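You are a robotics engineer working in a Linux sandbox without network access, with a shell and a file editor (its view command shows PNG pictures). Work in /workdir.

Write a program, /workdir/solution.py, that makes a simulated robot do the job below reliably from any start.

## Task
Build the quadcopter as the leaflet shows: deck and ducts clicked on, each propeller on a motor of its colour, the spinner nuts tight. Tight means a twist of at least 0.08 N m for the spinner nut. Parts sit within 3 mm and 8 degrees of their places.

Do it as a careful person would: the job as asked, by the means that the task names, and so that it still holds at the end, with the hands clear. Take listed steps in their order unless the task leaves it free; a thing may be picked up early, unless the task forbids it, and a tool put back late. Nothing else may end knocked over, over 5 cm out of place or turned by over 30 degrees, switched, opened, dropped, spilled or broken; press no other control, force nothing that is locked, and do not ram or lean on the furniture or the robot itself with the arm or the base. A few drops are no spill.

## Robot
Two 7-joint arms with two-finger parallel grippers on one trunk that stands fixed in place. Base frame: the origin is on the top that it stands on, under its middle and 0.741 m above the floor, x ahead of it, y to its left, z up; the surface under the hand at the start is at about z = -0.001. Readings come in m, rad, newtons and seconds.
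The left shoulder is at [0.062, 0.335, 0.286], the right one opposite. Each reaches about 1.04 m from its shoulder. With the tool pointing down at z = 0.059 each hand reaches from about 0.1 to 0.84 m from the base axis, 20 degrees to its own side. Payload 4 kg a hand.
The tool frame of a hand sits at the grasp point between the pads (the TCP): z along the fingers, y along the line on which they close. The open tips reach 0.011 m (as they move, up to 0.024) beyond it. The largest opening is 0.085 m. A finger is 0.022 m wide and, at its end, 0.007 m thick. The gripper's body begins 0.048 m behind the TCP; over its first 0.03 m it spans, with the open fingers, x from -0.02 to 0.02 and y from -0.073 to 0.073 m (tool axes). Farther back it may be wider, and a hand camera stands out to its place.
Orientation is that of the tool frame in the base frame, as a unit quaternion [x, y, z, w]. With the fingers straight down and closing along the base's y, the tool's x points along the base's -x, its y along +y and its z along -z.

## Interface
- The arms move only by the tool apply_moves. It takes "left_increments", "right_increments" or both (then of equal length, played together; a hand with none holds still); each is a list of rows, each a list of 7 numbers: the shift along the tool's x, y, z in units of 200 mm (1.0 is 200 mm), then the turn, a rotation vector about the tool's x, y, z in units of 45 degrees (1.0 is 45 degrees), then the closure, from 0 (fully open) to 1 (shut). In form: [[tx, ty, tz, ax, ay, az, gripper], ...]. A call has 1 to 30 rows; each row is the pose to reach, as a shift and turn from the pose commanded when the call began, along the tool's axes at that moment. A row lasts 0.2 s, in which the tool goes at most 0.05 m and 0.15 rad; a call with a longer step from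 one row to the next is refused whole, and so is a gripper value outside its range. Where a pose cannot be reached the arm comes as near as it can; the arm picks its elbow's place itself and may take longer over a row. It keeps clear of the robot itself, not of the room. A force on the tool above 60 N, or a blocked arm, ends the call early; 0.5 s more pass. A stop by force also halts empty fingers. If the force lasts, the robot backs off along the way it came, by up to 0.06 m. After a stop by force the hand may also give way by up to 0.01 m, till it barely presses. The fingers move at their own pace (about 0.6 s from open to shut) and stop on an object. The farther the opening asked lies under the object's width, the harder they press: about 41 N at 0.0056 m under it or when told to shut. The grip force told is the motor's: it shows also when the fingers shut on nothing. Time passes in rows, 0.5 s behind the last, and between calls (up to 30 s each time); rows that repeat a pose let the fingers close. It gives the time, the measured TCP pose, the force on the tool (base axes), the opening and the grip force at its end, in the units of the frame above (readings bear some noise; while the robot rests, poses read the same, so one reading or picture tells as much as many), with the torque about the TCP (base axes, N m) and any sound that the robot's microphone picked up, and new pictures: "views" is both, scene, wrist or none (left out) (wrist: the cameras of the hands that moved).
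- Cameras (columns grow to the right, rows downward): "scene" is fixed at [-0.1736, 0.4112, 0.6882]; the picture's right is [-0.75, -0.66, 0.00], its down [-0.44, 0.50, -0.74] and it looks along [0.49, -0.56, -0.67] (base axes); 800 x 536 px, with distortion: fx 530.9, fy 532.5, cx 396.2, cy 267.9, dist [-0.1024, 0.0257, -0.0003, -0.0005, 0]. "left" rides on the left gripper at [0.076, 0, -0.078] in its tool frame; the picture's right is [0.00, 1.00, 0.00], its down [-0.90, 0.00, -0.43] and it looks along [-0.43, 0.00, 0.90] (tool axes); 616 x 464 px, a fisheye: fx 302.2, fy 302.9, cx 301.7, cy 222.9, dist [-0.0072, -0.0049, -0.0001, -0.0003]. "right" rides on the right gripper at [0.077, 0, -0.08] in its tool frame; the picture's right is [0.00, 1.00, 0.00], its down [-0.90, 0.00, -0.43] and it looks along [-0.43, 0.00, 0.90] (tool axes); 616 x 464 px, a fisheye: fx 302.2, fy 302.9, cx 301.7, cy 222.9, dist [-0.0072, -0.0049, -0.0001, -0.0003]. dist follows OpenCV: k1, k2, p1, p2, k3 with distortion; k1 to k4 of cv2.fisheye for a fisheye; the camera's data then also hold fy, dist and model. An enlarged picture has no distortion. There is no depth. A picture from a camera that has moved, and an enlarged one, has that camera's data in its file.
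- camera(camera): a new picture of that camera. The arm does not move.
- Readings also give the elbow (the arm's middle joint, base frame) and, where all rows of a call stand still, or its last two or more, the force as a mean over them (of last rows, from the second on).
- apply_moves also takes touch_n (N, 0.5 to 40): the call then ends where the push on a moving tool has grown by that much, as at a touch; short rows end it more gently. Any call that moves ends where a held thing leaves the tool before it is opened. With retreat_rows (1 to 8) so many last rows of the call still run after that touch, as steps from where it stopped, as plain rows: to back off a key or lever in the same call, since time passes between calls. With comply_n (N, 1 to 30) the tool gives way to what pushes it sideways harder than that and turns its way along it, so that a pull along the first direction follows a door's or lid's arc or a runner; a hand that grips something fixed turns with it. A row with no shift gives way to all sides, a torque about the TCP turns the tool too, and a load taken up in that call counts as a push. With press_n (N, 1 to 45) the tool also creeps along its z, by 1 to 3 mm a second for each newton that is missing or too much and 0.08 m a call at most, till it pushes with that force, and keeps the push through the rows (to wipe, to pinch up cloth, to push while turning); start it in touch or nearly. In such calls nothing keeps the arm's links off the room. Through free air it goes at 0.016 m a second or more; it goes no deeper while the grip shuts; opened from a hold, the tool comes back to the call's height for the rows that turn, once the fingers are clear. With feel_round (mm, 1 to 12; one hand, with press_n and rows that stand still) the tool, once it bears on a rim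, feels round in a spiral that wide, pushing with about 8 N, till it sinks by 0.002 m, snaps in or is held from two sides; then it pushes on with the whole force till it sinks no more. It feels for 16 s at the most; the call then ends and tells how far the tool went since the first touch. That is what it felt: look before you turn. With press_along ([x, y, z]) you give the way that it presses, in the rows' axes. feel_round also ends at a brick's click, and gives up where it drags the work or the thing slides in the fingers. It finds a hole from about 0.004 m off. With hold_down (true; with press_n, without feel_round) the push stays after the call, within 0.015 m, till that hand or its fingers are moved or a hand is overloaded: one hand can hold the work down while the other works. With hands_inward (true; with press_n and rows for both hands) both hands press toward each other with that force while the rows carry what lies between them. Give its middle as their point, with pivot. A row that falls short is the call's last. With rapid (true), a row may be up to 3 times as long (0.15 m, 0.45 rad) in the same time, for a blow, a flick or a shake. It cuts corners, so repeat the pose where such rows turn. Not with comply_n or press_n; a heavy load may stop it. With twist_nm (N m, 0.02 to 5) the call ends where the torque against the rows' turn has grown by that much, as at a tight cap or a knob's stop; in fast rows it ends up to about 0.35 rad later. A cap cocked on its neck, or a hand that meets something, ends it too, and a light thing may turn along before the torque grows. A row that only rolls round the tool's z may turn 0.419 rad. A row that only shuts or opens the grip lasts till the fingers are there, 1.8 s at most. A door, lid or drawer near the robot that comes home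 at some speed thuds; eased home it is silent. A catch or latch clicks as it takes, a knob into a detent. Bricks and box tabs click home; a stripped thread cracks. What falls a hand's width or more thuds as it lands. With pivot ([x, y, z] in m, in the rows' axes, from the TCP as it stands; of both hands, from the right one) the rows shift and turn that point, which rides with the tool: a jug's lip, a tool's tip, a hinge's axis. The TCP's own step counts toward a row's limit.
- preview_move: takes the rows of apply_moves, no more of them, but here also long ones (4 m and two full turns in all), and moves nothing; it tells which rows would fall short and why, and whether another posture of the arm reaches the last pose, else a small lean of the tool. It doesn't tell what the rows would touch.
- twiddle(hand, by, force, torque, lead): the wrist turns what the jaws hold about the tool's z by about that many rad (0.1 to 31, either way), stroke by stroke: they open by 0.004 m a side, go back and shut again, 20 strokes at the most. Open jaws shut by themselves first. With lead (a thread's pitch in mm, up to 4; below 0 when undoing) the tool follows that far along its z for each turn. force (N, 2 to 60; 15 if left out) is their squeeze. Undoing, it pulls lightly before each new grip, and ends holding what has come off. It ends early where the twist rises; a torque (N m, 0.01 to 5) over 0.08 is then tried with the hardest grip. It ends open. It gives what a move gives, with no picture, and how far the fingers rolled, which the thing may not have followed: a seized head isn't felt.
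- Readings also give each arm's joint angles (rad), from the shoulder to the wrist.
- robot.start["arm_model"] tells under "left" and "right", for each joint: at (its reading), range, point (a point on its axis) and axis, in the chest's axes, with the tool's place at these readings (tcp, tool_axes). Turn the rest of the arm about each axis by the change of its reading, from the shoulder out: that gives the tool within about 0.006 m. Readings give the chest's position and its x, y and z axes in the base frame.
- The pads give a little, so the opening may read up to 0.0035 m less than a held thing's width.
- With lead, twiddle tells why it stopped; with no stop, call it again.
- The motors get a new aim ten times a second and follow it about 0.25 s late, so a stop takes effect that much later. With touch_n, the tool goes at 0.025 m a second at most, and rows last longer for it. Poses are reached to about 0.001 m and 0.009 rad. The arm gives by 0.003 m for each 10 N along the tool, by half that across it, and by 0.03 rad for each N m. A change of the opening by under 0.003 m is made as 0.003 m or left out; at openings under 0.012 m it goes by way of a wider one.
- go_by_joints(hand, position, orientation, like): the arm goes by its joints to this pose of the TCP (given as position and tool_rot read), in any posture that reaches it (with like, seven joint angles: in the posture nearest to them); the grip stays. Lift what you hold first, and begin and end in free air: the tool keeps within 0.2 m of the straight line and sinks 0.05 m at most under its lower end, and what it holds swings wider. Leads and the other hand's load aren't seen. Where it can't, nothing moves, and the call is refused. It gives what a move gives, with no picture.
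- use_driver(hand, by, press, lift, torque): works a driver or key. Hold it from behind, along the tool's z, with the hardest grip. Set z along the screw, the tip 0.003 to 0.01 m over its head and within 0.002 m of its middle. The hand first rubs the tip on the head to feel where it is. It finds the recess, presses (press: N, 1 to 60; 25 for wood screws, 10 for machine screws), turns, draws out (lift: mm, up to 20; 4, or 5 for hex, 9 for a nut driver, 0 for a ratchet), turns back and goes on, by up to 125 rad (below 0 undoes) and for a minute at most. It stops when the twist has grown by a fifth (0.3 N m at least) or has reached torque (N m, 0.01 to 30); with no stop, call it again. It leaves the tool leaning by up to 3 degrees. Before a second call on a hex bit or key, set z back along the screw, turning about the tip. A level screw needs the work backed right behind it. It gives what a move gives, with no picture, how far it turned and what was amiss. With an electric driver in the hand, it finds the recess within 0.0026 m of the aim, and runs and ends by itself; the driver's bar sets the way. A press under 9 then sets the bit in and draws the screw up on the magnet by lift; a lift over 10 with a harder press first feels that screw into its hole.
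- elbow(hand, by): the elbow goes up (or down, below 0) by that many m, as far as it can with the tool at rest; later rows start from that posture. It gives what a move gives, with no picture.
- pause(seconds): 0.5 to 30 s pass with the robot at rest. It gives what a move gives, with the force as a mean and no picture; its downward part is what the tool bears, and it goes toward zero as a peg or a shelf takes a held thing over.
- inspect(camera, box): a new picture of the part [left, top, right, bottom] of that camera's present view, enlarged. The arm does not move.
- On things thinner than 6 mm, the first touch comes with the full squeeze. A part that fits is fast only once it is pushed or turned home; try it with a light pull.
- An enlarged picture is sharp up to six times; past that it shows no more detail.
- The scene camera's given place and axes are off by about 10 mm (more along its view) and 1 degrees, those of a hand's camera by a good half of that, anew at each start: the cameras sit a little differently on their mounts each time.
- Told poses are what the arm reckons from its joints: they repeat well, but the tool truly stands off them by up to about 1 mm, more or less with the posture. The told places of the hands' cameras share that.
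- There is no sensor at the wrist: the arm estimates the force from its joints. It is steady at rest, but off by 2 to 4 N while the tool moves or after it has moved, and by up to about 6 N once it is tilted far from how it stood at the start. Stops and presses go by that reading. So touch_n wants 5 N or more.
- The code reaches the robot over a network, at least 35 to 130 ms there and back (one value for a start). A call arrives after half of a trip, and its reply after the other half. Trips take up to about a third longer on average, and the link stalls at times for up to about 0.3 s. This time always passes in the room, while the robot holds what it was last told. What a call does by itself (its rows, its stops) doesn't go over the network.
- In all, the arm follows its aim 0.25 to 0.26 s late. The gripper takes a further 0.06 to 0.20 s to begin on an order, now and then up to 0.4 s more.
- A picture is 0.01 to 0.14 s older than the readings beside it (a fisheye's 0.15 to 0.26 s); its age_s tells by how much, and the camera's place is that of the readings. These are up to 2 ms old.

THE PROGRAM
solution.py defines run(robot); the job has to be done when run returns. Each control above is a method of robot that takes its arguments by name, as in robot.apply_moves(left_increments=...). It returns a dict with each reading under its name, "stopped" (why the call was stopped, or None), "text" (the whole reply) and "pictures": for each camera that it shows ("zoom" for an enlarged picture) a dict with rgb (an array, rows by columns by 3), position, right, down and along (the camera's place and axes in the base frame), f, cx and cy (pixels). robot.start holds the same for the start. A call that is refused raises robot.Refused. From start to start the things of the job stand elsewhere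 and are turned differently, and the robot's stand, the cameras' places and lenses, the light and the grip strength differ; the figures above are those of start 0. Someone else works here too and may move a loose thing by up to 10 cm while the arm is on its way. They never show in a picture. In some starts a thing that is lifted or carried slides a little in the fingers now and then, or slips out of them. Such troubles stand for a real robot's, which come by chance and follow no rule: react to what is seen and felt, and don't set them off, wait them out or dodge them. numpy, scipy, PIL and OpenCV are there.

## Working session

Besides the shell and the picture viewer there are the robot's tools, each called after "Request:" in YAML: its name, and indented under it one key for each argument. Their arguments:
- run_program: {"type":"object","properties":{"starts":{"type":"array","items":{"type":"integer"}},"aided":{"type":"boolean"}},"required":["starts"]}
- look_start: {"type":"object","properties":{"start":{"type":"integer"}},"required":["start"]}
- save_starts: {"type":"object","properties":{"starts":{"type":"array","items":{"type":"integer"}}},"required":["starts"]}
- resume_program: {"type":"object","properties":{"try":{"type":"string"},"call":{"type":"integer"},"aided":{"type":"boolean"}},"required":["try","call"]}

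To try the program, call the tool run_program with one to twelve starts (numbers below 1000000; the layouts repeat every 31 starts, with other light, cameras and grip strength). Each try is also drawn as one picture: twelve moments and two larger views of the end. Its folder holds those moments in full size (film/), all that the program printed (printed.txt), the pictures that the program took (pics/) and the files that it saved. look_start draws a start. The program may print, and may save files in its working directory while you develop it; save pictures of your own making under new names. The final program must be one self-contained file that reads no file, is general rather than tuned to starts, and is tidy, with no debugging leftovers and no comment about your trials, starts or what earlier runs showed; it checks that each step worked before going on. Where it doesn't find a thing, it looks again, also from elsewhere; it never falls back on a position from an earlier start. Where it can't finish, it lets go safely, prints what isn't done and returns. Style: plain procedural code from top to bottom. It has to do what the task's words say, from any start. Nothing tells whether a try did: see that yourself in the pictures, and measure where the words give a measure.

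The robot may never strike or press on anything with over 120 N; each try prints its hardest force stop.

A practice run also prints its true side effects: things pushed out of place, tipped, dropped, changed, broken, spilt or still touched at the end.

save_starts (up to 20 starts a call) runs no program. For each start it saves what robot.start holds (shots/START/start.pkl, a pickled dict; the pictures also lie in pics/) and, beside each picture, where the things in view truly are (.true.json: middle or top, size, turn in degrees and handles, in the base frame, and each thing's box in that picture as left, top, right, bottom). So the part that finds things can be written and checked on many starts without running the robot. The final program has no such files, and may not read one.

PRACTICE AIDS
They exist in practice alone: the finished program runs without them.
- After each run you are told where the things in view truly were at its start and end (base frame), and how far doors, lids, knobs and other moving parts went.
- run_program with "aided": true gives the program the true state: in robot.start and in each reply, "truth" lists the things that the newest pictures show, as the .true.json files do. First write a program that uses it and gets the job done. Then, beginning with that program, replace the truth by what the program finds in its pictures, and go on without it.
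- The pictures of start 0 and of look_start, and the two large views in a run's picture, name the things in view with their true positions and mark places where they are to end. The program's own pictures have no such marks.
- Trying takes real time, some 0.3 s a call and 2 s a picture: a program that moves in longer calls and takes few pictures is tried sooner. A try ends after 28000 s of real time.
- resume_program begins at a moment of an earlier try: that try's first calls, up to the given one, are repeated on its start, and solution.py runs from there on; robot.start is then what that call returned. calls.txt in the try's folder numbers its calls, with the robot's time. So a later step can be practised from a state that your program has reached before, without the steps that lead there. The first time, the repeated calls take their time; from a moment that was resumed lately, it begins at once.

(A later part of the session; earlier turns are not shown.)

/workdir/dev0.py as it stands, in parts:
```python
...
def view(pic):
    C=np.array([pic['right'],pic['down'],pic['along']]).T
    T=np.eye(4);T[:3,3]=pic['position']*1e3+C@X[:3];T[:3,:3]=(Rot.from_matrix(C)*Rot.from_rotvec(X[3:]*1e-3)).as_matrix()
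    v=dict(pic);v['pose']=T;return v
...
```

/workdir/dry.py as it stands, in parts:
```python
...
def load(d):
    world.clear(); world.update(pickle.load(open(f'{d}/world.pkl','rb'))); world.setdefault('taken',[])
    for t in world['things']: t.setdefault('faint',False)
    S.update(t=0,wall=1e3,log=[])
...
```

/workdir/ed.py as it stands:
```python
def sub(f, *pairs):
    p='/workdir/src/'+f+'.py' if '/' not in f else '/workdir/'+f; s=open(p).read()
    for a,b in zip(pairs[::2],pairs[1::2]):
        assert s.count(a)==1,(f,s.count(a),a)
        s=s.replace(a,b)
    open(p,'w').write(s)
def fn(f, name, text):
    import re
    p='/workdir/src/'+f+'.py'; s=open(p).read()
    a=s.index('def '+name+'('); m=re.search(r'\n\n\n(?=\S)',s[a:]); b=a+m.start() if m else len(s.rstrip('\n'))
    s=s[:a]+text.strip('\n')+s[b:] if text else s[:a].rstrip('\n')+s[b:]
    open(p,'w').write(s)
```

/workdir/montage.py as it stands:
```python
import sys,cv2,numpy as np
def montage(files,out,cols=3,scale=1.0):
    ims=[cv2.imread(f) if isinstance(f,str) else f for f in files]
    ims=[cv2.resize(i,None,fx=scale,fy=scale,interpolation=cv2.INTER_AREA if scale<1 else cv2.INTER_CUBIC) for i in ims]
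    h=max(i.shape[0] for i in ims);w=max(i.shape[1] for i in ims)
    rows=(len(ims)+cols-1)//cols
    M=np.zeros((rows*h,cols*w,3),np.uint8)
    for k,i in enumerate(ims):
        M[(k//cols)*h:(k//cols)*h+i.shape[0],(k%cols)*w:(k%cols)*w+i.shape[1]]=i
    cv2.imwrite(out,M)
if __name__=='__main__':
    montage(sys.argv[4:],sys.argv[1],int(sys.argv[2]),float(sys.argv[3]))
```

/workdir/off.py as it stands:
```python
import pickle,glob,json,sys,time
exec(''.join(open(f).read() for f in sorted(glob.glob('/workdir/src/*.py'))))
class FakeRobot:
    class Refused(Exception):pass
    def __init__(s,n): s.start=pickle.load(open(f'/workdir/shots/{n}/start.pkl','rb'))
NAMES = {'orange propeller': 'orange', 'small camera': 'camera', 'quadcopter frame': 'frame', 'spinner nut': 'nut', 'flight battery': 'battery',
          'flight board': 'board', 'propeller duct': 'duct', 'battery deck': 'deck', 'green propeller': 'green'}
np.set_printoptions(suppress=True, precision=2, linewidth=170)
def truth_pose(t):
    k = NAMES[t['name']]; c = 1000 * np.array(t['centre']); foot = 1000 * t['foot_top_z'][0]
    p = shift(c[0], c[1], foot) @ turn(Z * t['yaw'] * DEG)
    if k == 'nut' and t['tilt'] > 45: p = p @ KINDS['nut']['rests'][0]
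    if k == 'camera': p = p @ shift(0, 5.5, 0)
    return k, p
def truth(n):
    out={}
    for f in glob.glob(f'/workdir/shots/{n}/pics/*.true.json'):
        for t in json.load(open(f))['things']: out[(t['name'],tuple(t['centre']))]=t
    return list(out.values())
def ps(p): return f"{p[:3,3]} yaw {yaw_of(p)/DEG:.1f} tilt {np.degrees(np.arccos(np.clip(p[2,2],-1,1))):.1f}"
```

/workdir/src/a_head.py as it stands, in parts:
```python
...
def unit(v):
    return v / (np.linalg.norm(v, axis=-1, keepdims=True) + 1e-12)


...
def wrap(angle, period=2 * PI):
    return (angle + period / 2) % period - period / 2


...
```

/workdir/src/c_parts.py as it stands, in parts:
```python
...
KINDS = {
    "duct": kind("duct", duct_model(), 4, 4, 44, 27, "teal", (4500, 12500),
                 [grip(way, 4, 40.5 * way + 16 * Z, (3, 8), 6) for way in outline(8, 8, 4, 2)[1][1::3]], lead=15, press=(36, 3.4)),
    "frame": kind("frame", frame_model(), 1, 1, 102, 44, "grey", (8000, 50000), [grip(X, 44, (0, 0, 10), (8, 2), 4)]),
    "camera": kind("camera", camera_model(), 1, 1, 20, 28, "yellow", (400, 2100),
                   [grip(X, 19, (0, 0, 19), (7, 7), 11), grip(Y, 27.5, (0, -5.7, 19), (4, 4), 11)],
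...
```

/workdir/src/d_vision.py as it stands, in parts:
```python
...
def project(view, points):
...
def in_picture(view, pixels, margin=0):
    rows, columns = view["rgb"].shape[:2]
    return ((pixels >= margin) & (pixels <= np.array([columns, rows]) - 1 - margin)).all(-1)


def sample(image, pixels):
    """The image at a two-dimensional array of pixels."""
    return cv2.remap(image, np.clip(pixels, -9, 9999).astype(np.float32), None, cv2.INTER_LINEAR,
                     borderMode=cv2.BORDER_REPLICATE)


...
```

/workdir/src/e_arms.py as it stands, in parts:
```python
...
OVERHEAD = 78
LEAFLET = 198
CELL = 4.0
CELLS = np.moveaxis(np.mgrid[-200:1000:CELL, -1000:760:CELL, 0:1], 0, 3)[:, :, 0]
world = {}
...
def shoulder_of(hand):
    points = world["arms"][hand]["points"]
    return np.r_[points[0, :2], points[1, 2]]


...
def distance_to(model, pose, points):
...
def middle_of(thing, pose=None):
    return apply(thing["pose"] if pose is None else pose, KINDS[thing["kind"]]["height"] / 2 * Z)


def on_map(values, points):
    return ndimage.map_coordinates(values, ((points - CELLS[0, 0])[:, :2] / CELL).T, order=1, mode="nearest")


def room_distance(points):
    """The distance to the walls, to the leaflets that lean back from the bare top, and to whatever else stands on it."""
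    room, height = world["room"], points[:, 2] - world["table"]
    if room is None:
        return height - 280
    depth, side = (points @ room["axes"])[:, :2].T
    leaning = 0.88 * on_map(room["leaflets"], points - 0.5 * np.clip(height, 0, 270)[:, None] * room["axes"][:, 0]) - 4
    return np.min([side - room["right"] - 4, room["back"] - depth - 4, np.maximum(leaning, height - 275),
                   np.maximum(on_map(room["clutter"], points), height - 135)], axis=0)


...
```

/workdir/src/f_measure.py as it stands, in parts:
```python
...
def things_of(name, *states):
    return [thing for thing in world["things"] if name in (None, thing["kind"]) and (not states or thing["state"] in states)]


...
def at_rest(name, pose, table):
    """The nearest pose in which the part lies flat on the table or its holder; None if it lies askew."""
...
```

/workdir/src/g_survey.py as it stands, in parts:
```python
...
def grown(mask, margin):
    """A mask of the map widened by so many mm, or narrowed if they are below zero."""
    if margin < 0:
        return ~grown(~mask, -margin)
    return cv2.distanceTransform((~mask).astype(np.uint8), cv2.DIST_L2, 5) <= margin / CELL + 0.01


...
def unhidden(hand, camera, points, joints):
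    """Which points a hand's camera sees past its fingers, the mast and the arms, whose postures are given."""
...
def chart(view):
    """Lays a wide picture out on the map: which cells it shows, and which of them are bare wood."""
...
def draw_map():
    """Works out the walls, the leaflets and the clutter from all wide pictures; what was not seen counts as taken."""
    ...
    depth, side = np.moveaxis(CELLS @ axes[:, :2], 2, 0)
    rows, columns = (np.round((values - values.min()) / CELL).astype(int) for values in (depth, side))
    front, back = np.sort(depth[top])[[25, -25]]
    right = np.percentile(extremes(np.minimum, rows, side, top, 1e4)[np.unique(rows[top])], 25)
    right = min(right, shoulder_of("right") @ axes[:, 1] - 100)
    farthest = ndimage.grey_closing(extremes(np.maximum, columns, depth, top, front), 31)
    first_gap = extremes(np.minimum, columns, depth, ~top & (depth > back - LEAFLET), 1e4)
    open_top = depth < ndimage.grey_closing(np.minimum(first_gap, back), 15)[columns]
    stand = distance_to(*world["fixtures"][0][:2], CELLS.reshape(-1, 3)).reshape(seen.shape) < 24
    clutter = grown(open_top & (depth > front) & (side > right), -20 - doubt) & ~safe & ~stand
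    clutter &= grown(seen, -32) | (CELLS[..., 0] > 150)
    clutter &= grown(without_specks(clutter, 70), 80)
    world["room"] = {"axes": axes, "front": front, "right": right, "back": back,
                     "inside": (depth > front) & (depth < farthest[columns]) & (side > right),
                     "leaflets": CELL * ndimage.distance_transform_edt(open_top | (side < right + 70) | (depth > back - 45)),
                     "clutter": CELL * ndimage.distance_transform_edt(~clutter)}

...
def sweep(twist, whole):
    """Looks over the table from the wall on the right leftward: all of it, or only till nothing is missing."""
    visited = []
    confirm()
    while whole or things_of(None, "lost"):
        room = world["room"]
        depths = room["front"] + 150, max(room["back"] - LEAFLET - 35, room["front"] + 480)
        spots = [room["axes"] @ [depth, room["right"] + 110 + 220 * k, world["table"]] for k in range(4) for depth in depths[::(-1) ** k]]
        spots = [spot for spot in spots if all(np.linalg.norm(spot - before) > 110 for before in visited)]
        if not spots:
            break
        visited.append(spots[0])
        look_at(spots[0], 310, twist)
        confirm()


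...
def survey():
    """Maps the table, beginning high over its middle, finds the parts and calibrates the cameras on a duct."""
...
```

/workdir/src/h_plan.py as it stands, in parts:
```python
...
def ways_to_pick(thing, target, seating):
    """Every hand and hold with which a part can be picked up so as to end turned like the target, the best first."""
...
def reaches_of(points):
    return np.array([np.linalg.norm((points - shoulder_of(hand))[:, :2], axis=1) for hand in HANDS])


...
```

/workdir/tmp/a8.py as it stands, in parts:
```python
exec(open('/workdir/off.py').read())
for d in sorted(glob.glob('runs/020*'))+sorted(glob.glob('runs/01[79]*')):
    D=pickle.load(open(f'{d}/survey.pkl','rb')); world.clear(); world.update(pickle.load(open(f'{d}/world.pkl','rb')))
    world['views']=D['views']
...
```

View /workdir/tmp/m.png

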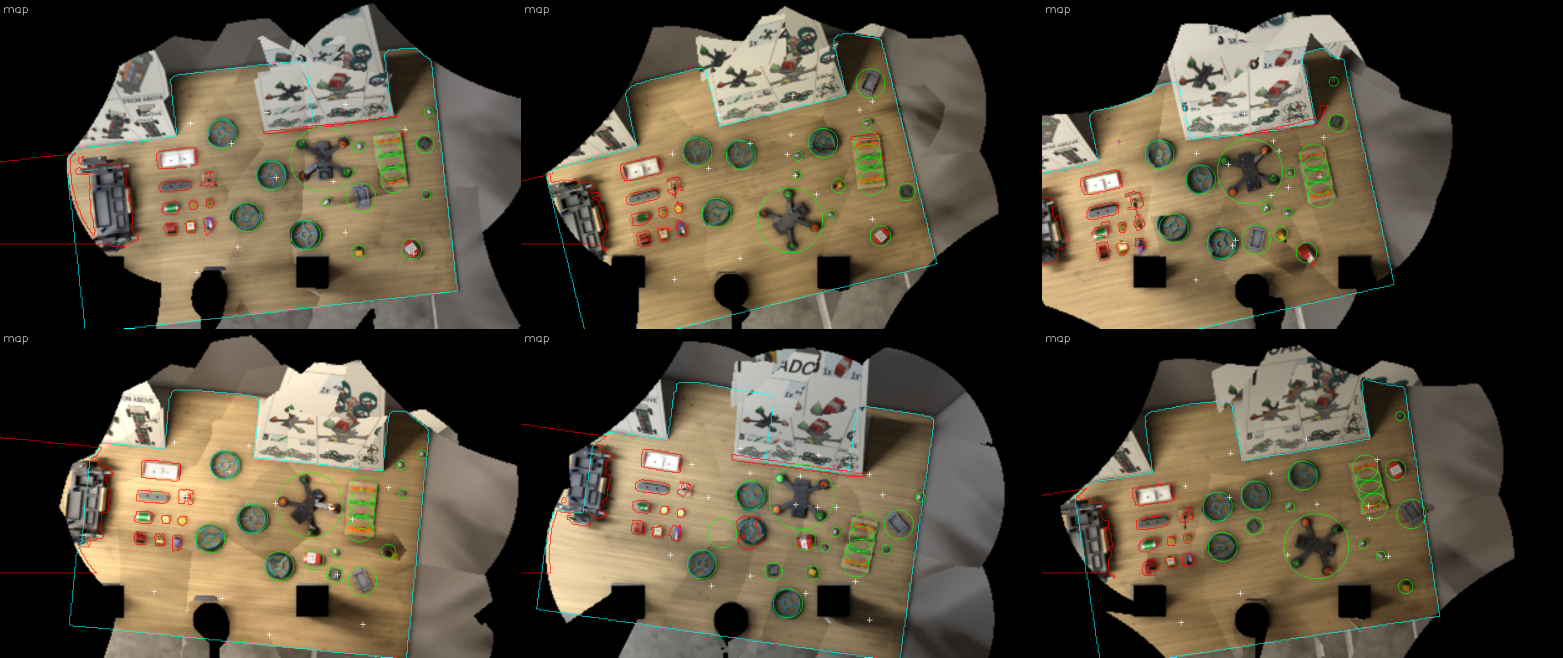

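View /workdir/start0/pics/000_scene.png

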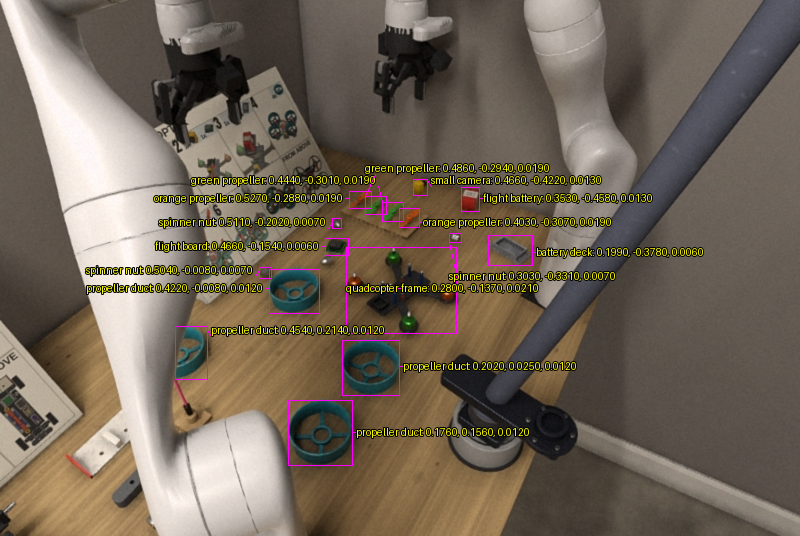

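```bash
cd /workdir && cat > tmp/o6.py <<'E'
exec(open('/workdir/off.py').read())
def _map(name):
    R = world['room']; im = np.zeros((*CELLS.shape[:2], 3), np.uint8); best = np.full(CELLS.shape[:2], 1e9)
    for v in world['views']:
        d = np.where(v['seen'], np.linalg.norm((CELLS - v['pose'][:3, 3])[..., :2], axis=2), 1e9); m = d < best; best[m] = d[m]
        im[m] = sample(v['rgb'], v['pixels'])[m][:, ::-1]
    im = cv2.resize(im, None, fx=2, fy=2)
    def line(mask, col):
        cv2.drawContours(im, cv2.findContours(cv2.resize(mask.astype(np.uint8), None, fx=2, fy=2, interpolation=0), cv2.RETR_LIST, 1)[0], -1, col, 2)
    line(R['leaflets']==0, (255, 255, 0)); line(R['clutter'] == 0, (0, 0, 255))
    im = im[::-1, ::-1][30:330, 120:].copy(); cv2.putText(im, name, (5, 20), 0, 0.6, (255, 255, 255), 1)
    return im
ims=[]
for d in sys.argv[1:]:
    D=pickle.load(open(f'{d}/survey.pkl','rb')); world.clear(); world.update(pickle.load(open(f'{d}/world.pkl','rb')))
    world['views']=D['views']
    for v in world['views']: chart(v)
    draw_map(); ims.append(_map(d[-7:]))
    pickle.dump({k:v for k,v in world.items() if k!='views'},open(f'{d}/world.pkl','wb'))
while len(ims)%3: ims.append(ims[0]*0)
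cv2.imwrite('tmp/m.png',cv2.resize(np.vstack([np.hstack(ims[i:i+3]) for i in range(0,len(ims),3)]),None,fx=.65,fy=.65,interpolation=cv2.INTER_AREA))
E
python3 - <<'E'
exec(open('ed.py').read())
sub('e_arms','LEAFLET = 198','LEAFLET = 240')
sub('g_survey','room["back"] - LEAFLET - 35','room["back"] - LEAFLET')
E
python3 tmp/o6.py runs/020_start{4,6,8,9,10,11,12,15,16,17,18} runs/019_start19 runs/017*
```

```text
(no output)
```

View /workdir/tmp/m.png

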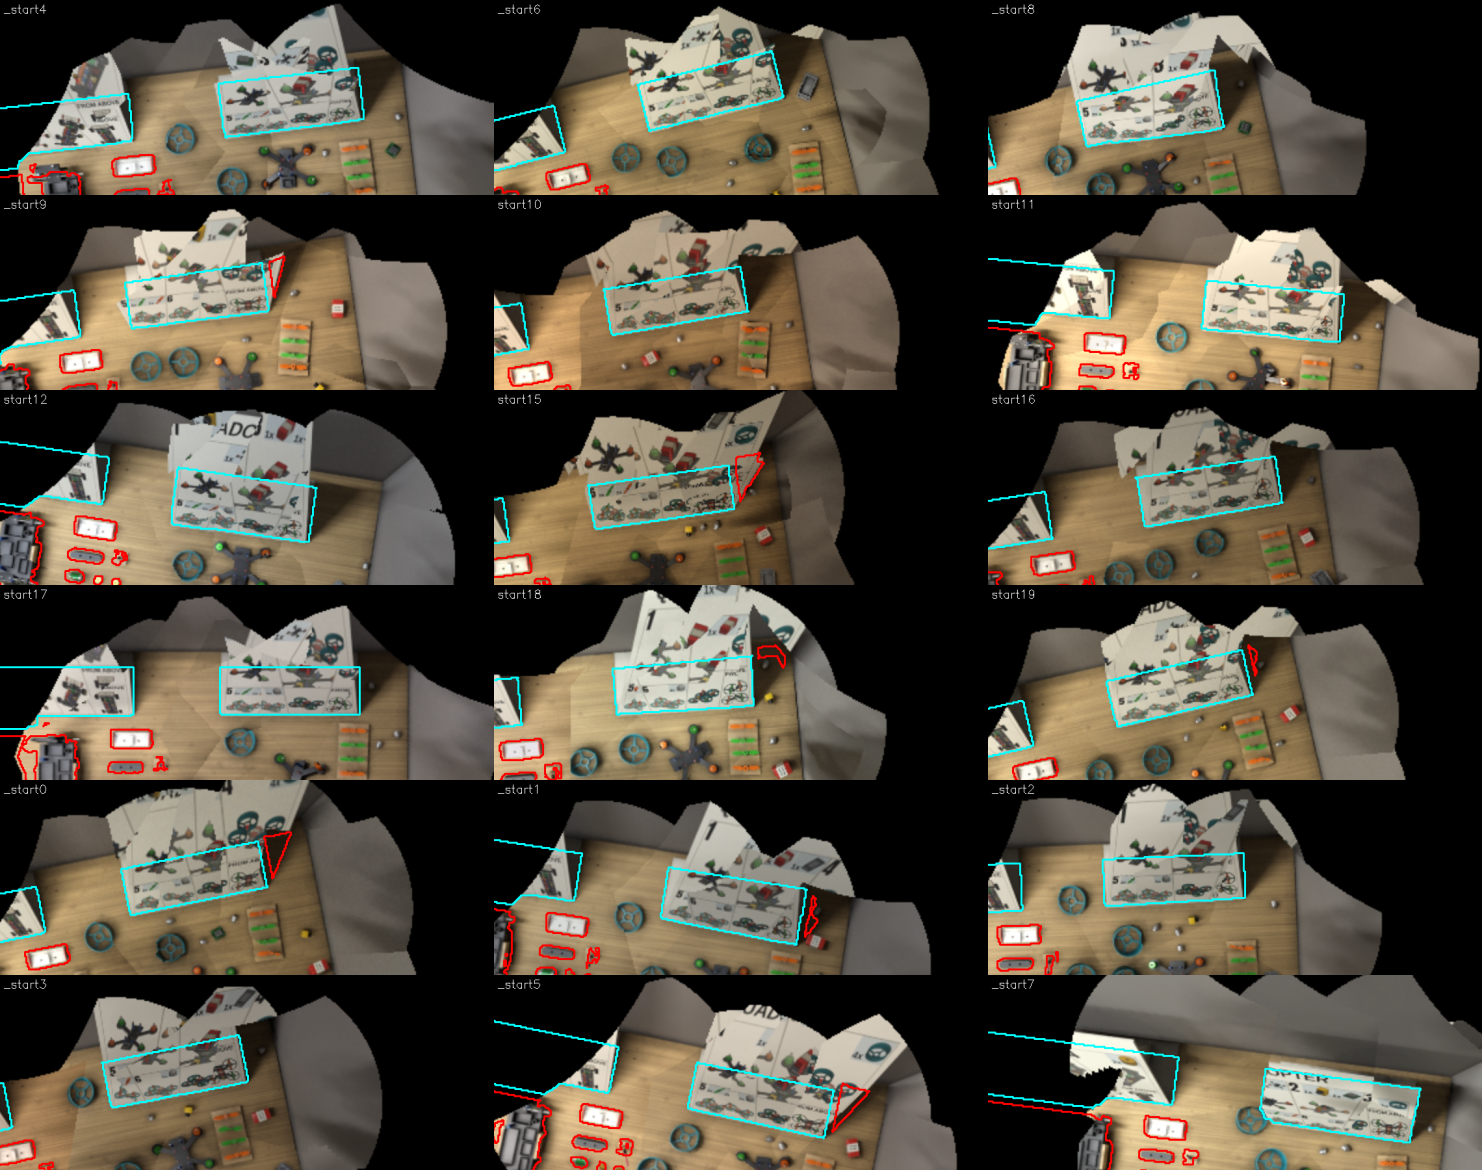

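```bash
cd /workdir && python3 - <<'E'
exec(open('ed.py').read())
sub('g_survey','''    stand = distance_to(*world''','''    safe |= (depth > back - LEAFLET) & grown(bare | np.any([view["explained"] for view in views], axis=0), -6)
    stand = distance_to(*world''')
E
python3 tmp/o6.py runs/020_start{4,6,8,9,10,11,12,15,16,17,18} runs/019_start19 runs/017*
echo 'runs/017_start0 runs/017_start1 runs/017_start2 runs/017_start3 runs/020_start4 runs/017_start5 runs/020_start6 runs/017_start7 runs/020_start8 runs/020_start9 runs/020_start10 runs/020_start11 runs/020_start12 runs/020_start15 runs/020_start16 runs/020_start17 runs/020_start18 runs/019_start19' | tr ' ' '\n' > worlds.txt
export OMP_NUM_THREADS=1 OPENBLAS_NUM_THREADS=1; time (cat worlds.txt | xargs -P2 -n1 python3 dry.py 2>&1 | sed 's/array//g')
```

```text
7_start1   MISSING [('nut', [([ 326., -475.]), ([  78., -452.]), ([ 538., -481.])]), ('nut', [([ 326., -475.]), ([  78., -452.]), ([ 538., -481.])]), ('nut', [([ 326., -475.]), ([  78., -452.]), ([ 538., -481.])])] cpu 11 robot 778 wall 4 r:boar.l nut moves 1
7_start0   ok  cpu 18 robot 1477 wall 8 r:deck.r r:batt.l nut moves 4
7_start2   MISSING [('nut', [([ 562., -360.])])] cpu 17 robot 1259 wall 5 r:deck.l nut moves 5
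7_start3   MISSING [('nut', [([ 696., -280.])])] cpu 17 robot 1236 wall 12 r:fram.r r:deck.l nut moves 4
0_start4   MISSING [('nut', [([ 570., -708.])])] cpu 19 robot 1257 wall 6 r:fram.r r:came.r nut moves 4
7_start5   MISSING [('deck', [([  63., -476.])]), ('nut', [([  63., -403.])])] cpu 21 robot 1360 wall 4 r:fram.l r:came.l r:duct.l nut moves 6
0_start6   ok  cpu 21 robot 1565 wall 4 r:fram.l r:deck.r r:batt.r nut moves 4
0_start8   MISSING [('nut', [([ 666., -257.])])] cpu 15 robot 1168 wall 6  nut moves 3
7_start7   MISSING [('nut', [([ 457., -841.])])] cpu 34 robot 1563 wall 5 r:duct.l r:duct.l r:duct.l r:fram.r r:boar.r r:deck.r r:gree.r nut moves 6
0_start9   MISSING [('deck', [([ 126., -464.])])] cpu 22 robot 1500 wall 10 r:batt.r r:batt.l nut moves 6
_start10   ok  cpu 18 robot 1553 wall 5 r:deck.r nut moves 7
_start11   MISSING [('nut', [([ 491., -614.]), ([ 523., -680.])]), ('nut', [([ 491., -614.]), ([ 523., -680.])])] cpu 18 robot 1150 wall 7 r:fram.l r:boar.r r:deck.r duct.l! nut moves 4
_start15   MISSING [('nut', [([ 620., -280.])])] cpu 17 robot 1239 wall 6 r:deck.l nut moves 5
_start16   MISSING [('camera', [([ 109., -493.])]), ('board', [([306.,  -5.])]), ('nut', [([ 650., -469.])])] cpu 19 robot 1183 wall 5 r:fram.l r:deck.l nut moves 4
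_start17   MISSING [('nut', [([ 486., -700.]), ([ 614., -626.])]), ('nut', [([ 486., -700.]), ([ 614., -626.])])] cpu 14 robot 1008 wall 6 r:fram.r r:came.r r:deck.r nut moves 2
_start18   MISSING [('camera', [([ 587., -325.])]), ('board', [([178.,   7.])]), ('nut', [([ 697., -320.])])] cpu 17 robot 1145 wall 13 r:fram.l nut moves 5
_start19   MISSING [('nut', [([ 684., -314.])])] cpu 16 robot 1231 wall 6 r:deck.r nut moves 4
_start12   MISSING [('duct', [([405., -60.]), ([281.,  31.]), ([  54., -181.]), ([180.,  98.])]), ('duct', [([405., -60.]), ([281.,  31.]), ([  54., -181.]), ([180.,  98.])]), ('duct', [([405., -60.]), ([281.,  31.]), ([  54., -181.]), ([180.,  98.])]), ('duct', [([405., -60.]), ([281.,  31.]), ([  54., -181.]), ([180.,  98.])]), ('orange', [([ 181., -401.])]), ('green', [([ 400., -505.])]), ('nut', [([ 225., -488.]), ([489., 106.]), ([376.,  56.]), ([ 386., -606.])]), ('nut', [([ 225., -488.]), ([489., 106.]), ([376.,  56.]), ([ 386., -606.])]), ('nut', [([ 225., -488.]), ([489., 106.]), ([376.,  56.]), ([ 386., -606.])]), ('nut', [([ 225., -488.]), ([489., 106.]), ([376.,  56.]), ([ 386., -606.])])] cpu 108 robot 1308 wall 7 r:batt.r r:fram.r r:came.r r:deck.r r:oran.r r:gree.r nut moves 39
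real	3m41.885s
user	7m15.672s
sys	0m1.892s
```

```bash
cd /workdir && cat > tmp/a9.py <<'E'
__name__='x'; exec(open('/workdir/dry.py').read())
for d in open('worlds.txt').read().split():
    load(d); R=world['room']; depth, side = np.moveaxis(CELLS @ R['axes'][:, :2], 2, 0)
    m=(R['leaflets']==0)&(side<R['right']+400); edge=np.percentile(side[m],0.5); foot=np.percentile(depth[m],1)
    print(d[-7:],'slot %.0f foot->back %.0f base->wall %.0f base->foot %.0f'%(edge-R['right'],R['back']-foot,shoulder_of('right')@R['axes'][:,1]-R['right'],foot-shoulder_of('right')@R['axes'][:,0]))
    for t in things_of(None,'loose'):
        rest=at_rest(t['kind'],t['pose'],world['table'])
        if rest is None: print('askew',t['kind']); continue
        if not ways_to_pick(t,rest,False):
            p=middle_of(t)@R['axes']; ax=t['pose'][:3,2 if t['kind']=='nut' else 1]@R['axes']
            near=sorted((round(distance_to(KINDS[o['kind']]['model'],o['pose'],middle_of(t)[None])[0]),o['kind']) for o in things_of(None,'loose') if o is not t)[0]
            print('   ',t['kind'],'wall %.0f leaf-edge %.0f behind foot %.0f'%(p[1]-R['right'],edge-p[1],p[0]-foot),'long axis %.0f'%np.degrees(wrap(np.arctan2(ax[1],ax[0]))),'reach',reaches_of(middle_of(t)[None])[:,0].round(),near)
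E
python3 tmp/a9.py
```

```text
_start0 slot 147 foot->back 190 base->wall 230 base->foot 543
_start1 slot 142 foot->back 216 base->wall 168 base->foot 383
    battery wall 89 leaf-edge 53 behind foot 9 long axis -100 reach [883. 400.] (76, 'orange')
    nut wall 66 leaf-edge 76 behind foot -87 long axis 1 reach [853. 313.] (66, 'green')
    nut wall 47 leaf-edge 95 behind foot -337 long axis -17 reach [787. 129.] (109, 'board')
    nut wall 97 leaf-edge 45 behind foot 103 long axis 157 reach [932. 491.] (75, 'battery')
_start2 slot 151 foot->back 185 base->wall 118 base->foot 516
    nut wall 65 leaf-edge 86 behind foot -26 long axis -174 reach [848. 493.] (140, 'orange')
_start3 slot 100 foot->back 191 base->wall 127 base->foot 557
    nut wall 40 leaf-edge 60 behind foot 82 long axis -62 reach [892. 644.] (176, 'battery')
_start4 slot 131 foot->back 208 base->wall 459 base->foot 474
    nut wall 28 leaf-edge 102 behind foot -0 long axis 19 reach [1157.  640.] (82, 'board')
_start5 slot 164 foot->back 194 base->wall 253 base->foot 404
    deck wall 110 leaf-edge 54 behind foot -372 long axis -105 reach [806. 146.] (65, 'nut')
    nut wall 322 leaf-edge -158 behind foot -308 long axis -42 reach [621. 118.] (43, 'board')
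    nut wall 183 leaf-edge -19 behind foot -376 long axis 6 reach [734.  75.] (30, 'deck')
_start6 slot 151 foot->back 193 base->wall 332 base->foot 550
_start7 slot 96 foot->back 212 base->wall 500 base->foot 419
    nut wall 45 leaf-edge 50 behind foot 51 long axis -0 reach [1241.  654.] (130, 'orange')
_start8 slot 124 foot->back 220 base->wall 118 base->foot 505
    nut wall 50 leaf-edge 74 behind foot 111 long axis -32 reach [853. 620.] (110, 'board')
_start9 slot 260 foot->back 194 base->wall 315 base->foot 520
    deck wall 172 leaf-edge 87 behind foot -474 long axis 126 reach [797. 149.] (101, 'duct')
start10 slot 159 foot->back 186 base->wall 179 base->foot 524
start11 slot 132 foot->back 193 base->wall 321 base->foot 447
    nut wall 85 leaf-edge 47 behind foot 20 long axis 15 reach [1040.  524.] (64, 'nut')
    nut wall 20 leaf-edge 112 behind foot 60 long axis 5 reach [1116.  590.] (68, 'nut')
start12 slot 198 foot->back 216 base->wall 239 base->foot 420
    orange wall 186 leaf-edge 12 behind foot -290 long axis 176 reach [741. 140.] (35, 'green')
    green wall 183 leaf-edge 15 behind foot -248 long axis 176 reach [758. 180.] (35, 'green')
    green wall 180 leaf-edge 18 behind foot -206 long axis 176 reach [776. 221.] (35, 'green')
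    nut wall 97 leaf-edge 101 behind foot -228 long axis -55 reach [845. 239.] (50, 'green')
    nut wall 12 leaf-edge 185 behind foot -47 long axis -2 reach [997. 436.] (89, 'deck')
start15 slot 141 foot->back 182 base->wall 107 base->foot 522
    nut wall 83 leaf-edge 57 behind foot 47 long axis 45 reach [826. 569.] (117, 'battery')
start16 slot 128 foot->back 193 base->wall 265 base->foot 514
    camera wall 97 leaf-edge 31 behind foot -489 long axis 168 reach [824. 170.] (115, 'nut')
    nut wall 30 leaf-edge 98 behind foot 56 long axis -44 reach [1004.  616.] (145, 'battery')
start17 slot 144 foot->back 192 base->wall 402 base->foot 480
    nut wall 30 leaf-edge 114 behind foot -65 long axis -171 reach [1112.  558.] (51, 'nut')
    nut wall 107 leaf-edge 37 behind foot 85 long axis 8 reach [1109.  637.] (137, 'orange')
start18 slot 126 foot->back 195 base->wall 127 base->foot 512
    camera wall 83 leaf-edge 43 behind foot 13 long axis 19 reach [841. 527.] (91, 'nut')
    nut wall 83 leaf-edge 43 behind foot 114 long axis 150 reach [901. 628.] (91, 'camera')
start19 slot 147 foot->back 188 base->wall 236 base->foot 534
    nut wall 101 leaf-edge 47 behind foot 82 long axis -67 reach [908. 630.] (157, 'battery')
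```

```bash
cd /workdir && ls shots | tr '\n' ' '; ls -d start* looks* 2>/dev/null | tr '\n' ' '; python3 - <<'E'
exec(open('/workdir/off.py').read())
import re
for f in sorted(glob.glob('shots/*/pics/*.true.json')):
    for t in json.load(open(f))['things']:
        if 'leaf' in t['name'] : print(f[6:9],t)
E
```

```text
0 1 10 11 12 13 14 15 16 17 18 19 2 20 3 4 5 6 7 8 9 start0 
```

```bash
cd /workdir && grep -rl --include=*.txt --include=*.json -i "leaflet" . | head; grep -rhi --include=*.txt --include=*.json -o ".\{0,30\}leaflet.\{0,300\}" . | head -5; python3 montage.py tmp/m.png 3 0.8 runs/020_start{8/film/03*,8/film/04*,17/film/03*,16/film/04*,11/film/04*,18/film/04*}; ls runs/020_start8/pics | head -30
```

```text
./runs/003_start1/printed.txt
': [-0.01, 0.007]}, {'name': 'leaflet', 'centre': [0.56, -0.223, 0.123], 'size': [0.42, 0.193, 0.265], 'yaw': -102.0, 'tilt': 0, 'foot_top_z': [-0.01, 0.255]}]
000_left.json
000_left.png
000_right.json
000_right.png
000_scene.json
000_scene.png
007_right.json
007_right.png
009_right.json
009_right.png
012_right.json
012_right.png
016_right.json
016_right.png
017_zoom.json
017_zoom.png
018_zoom.json
018_zoom.png
019_zoom.json
019_zoom.png
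020_zoom.json
020_zoom.png
021_zoom.json
021_zoom.png
022_zoom.json
022_zoom.png
026_right.json
026_right.png
027_zoom.json
027_zoom.png
```

View /workdir/tmp/m.png

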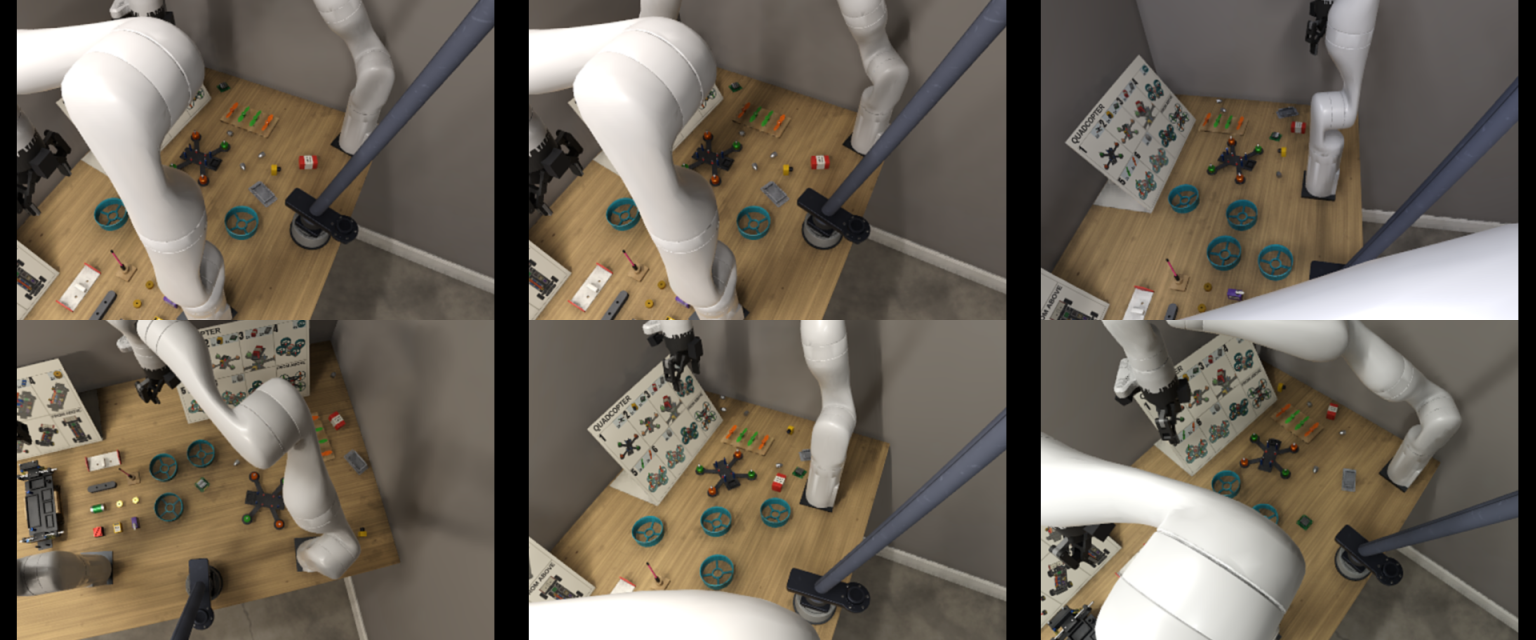

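```bash
cd /workdir && python3 - <<'E'
import cv2,numpy as np,glob
a=cv2.imread(glob.glob('runs/020_start17/film/03*')[0]);print(a.shape)
s=a.shape[1]/512
ims=[cv2.resize(a[int(40*s):int(230*s),int(20*s):int(250*s)],(616,464),interpolation=cv2.INTER_CUBIC)]
for f in ['runs/020_start12/pics/*_right.png','runs/020_start4/pics/*_right.png']:
    F=sorted(glob.glob(f)); ims+= [cv2.imread(x) for x in F[3:6]]
ims=[(255*(i/255.)**.7).astype(np.uint8) for i in ims[:6]]
cv2.imwrite('tmp/m.png',np.vstack([np.hstack(ims[:3]),np.hstack(ims[3:6])]))
E
```

```text
(400, 640, 3)
```

View /workdir/tmp/m.png

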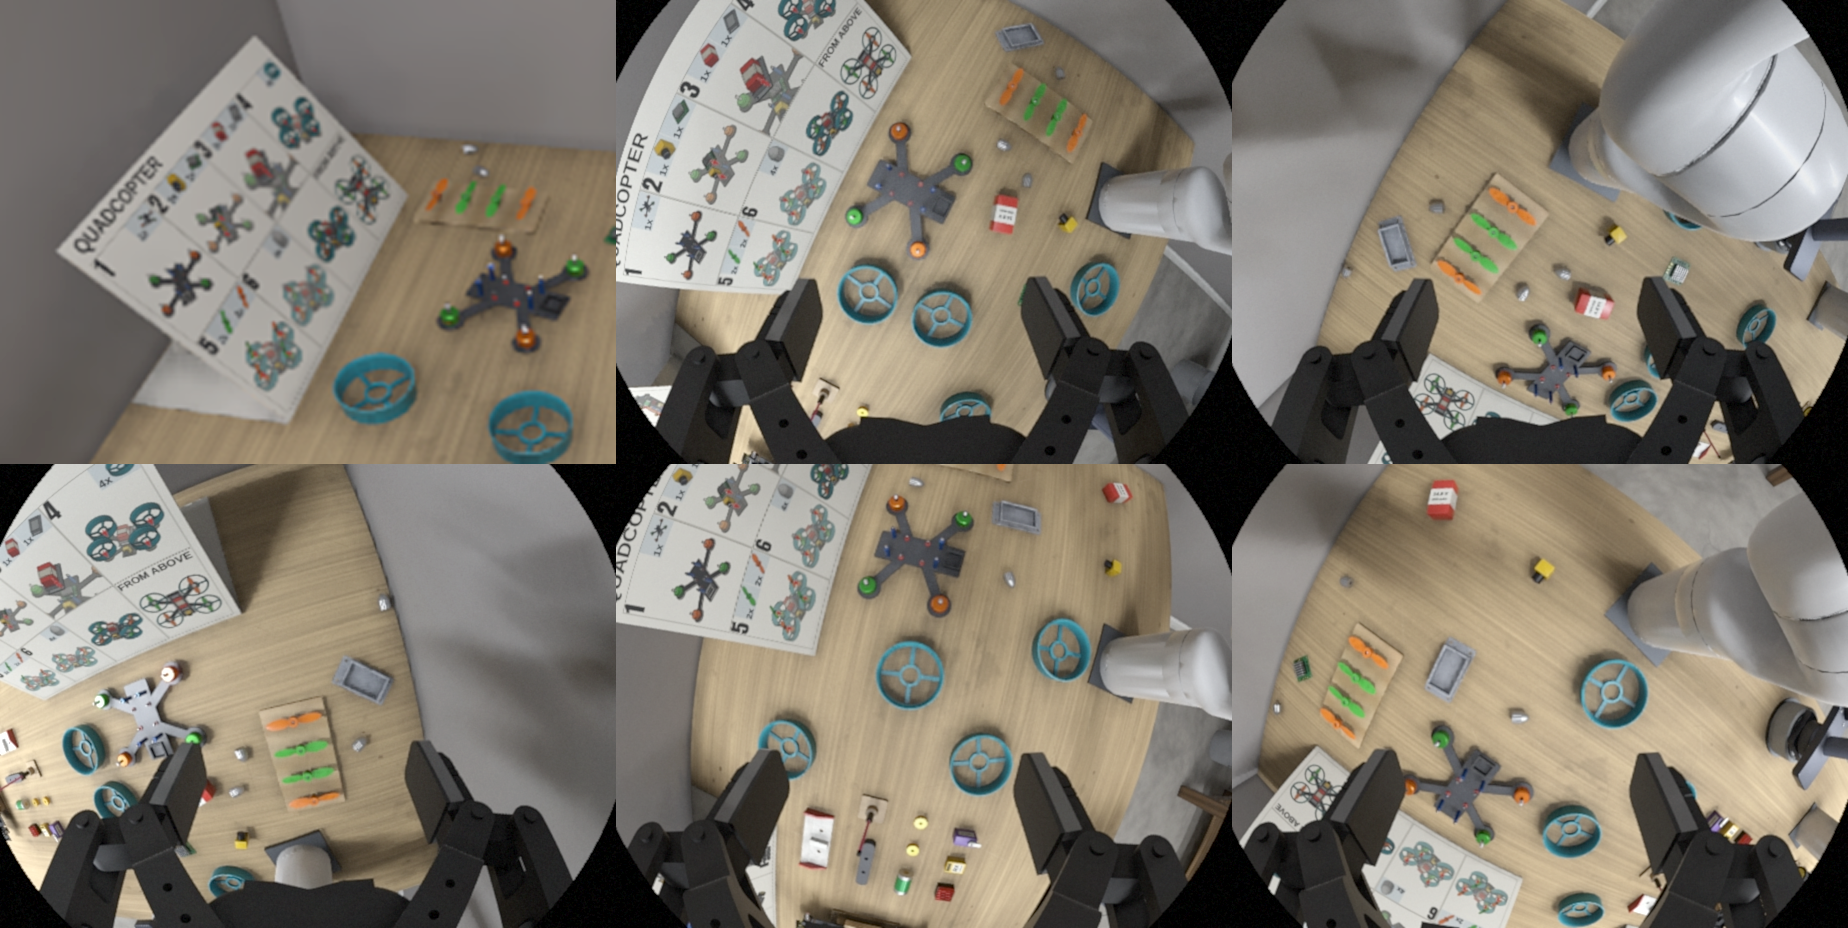

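```bash
cd /workdir && cat > tmp/a10.py <<'E'
exec(open('/workdir/off.py').read())
ims=[]
for d in open('worlds.txt').read().split():
    D=pickle.load(open(f'{d}/survey.pkl','rb')); world.clear(); world.update(pickle.load(open(f'{d}/world.pkl','rb')))
    R=world['room']; n=int(d.split('start')[1])
    g=np.mgrid[-30:90:1.,-30:90:1.]; P=np.stack([R['back']+g[0],R['right']-g[1],0*g[0]],-1).reshape(-1,1,3)@R['axes'].T+np.arange(10,260,6)[None,:,None]*Z
    S=0;c=0
    views=D['views']
    for v in views:
        px=project(v,P); ok=in_picture(v,px,5)&(np.linalg.norm(px-[v['cx'],v['cy']],axis=-1)<v['f']*1.05)
        mid=P[50*120+50]; vis=unhidden(v['hand'],v,mid,v['joints'])
        eye=v['pose'][:3,3]; ray=mid[:,None]+(eye-mid)[:,None]*np.linspace(0,1,60)[None,:,None]; r=ray.reshape(-1,3)
        vis&=~((on_map(R['leaflets'],r-0.5*r[:,2:]*R['axes'][:,0])<25)&(r[:,2]<290)).reshape(len(mid),-1).any(1)
        if vis.sum()<4: continue
        L=cv2.GaussianBlur(np.log(v['rgb'].mean(2).astype(np.float32)+5),(0,0),1.0)
        t=np.cross(Z,unit((mid[0]-eye)*[1,1,0]))*2
        df=np.clip(sample(L,project(v,P+t))-sample(L,project(v,P-t)),-.08,.08)*ok
        s=np.abs(df[:,vis].mean(1)); S=S+s/s.max(); c+=1
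    if c:
        S=S.reshape(120,120); k=np.unravel_index(S.argmax(),S.shape); print(d,c,k[0]-30,k[1]-30)
        im=cv2.resize((255*S/S.max()).astype(np.uint8),(240,240)); cv2.drawMarker(im,(60,60),255,0,12); cv2.putText(im,str(n),(5,230),0,.6,255); ims.append(im)
while len(ims)%6: ims.append(ims[0]*0)
cv2.imwrite('tmp/m.png',np.vstack([np.hstack(ims[i:i+6]) for i in range(0,len(ims),6)]))
E
python3 tmp/a10.py
```

```text
runs/017_start0 3 -4 -1
runs/017_start1 1 -30 -30
runs/017_start2 2 -30 -7
runs/017_start3 2 -30 10
runs/017_start5 1 -20 -30
runs/017_start7 3 -3 -5
runs/020_start8 1 -22 -2
runs/020_start10 2 -30 -9
runs/020_start11 1 -30 -8
runs/020_start12 2 -13 -4
runs/020_start15 3 7 3
runs/020_start17 1 -30 -1
runs/020_start18 1 -30 15
runs/019_start19 1 -29 -16
```

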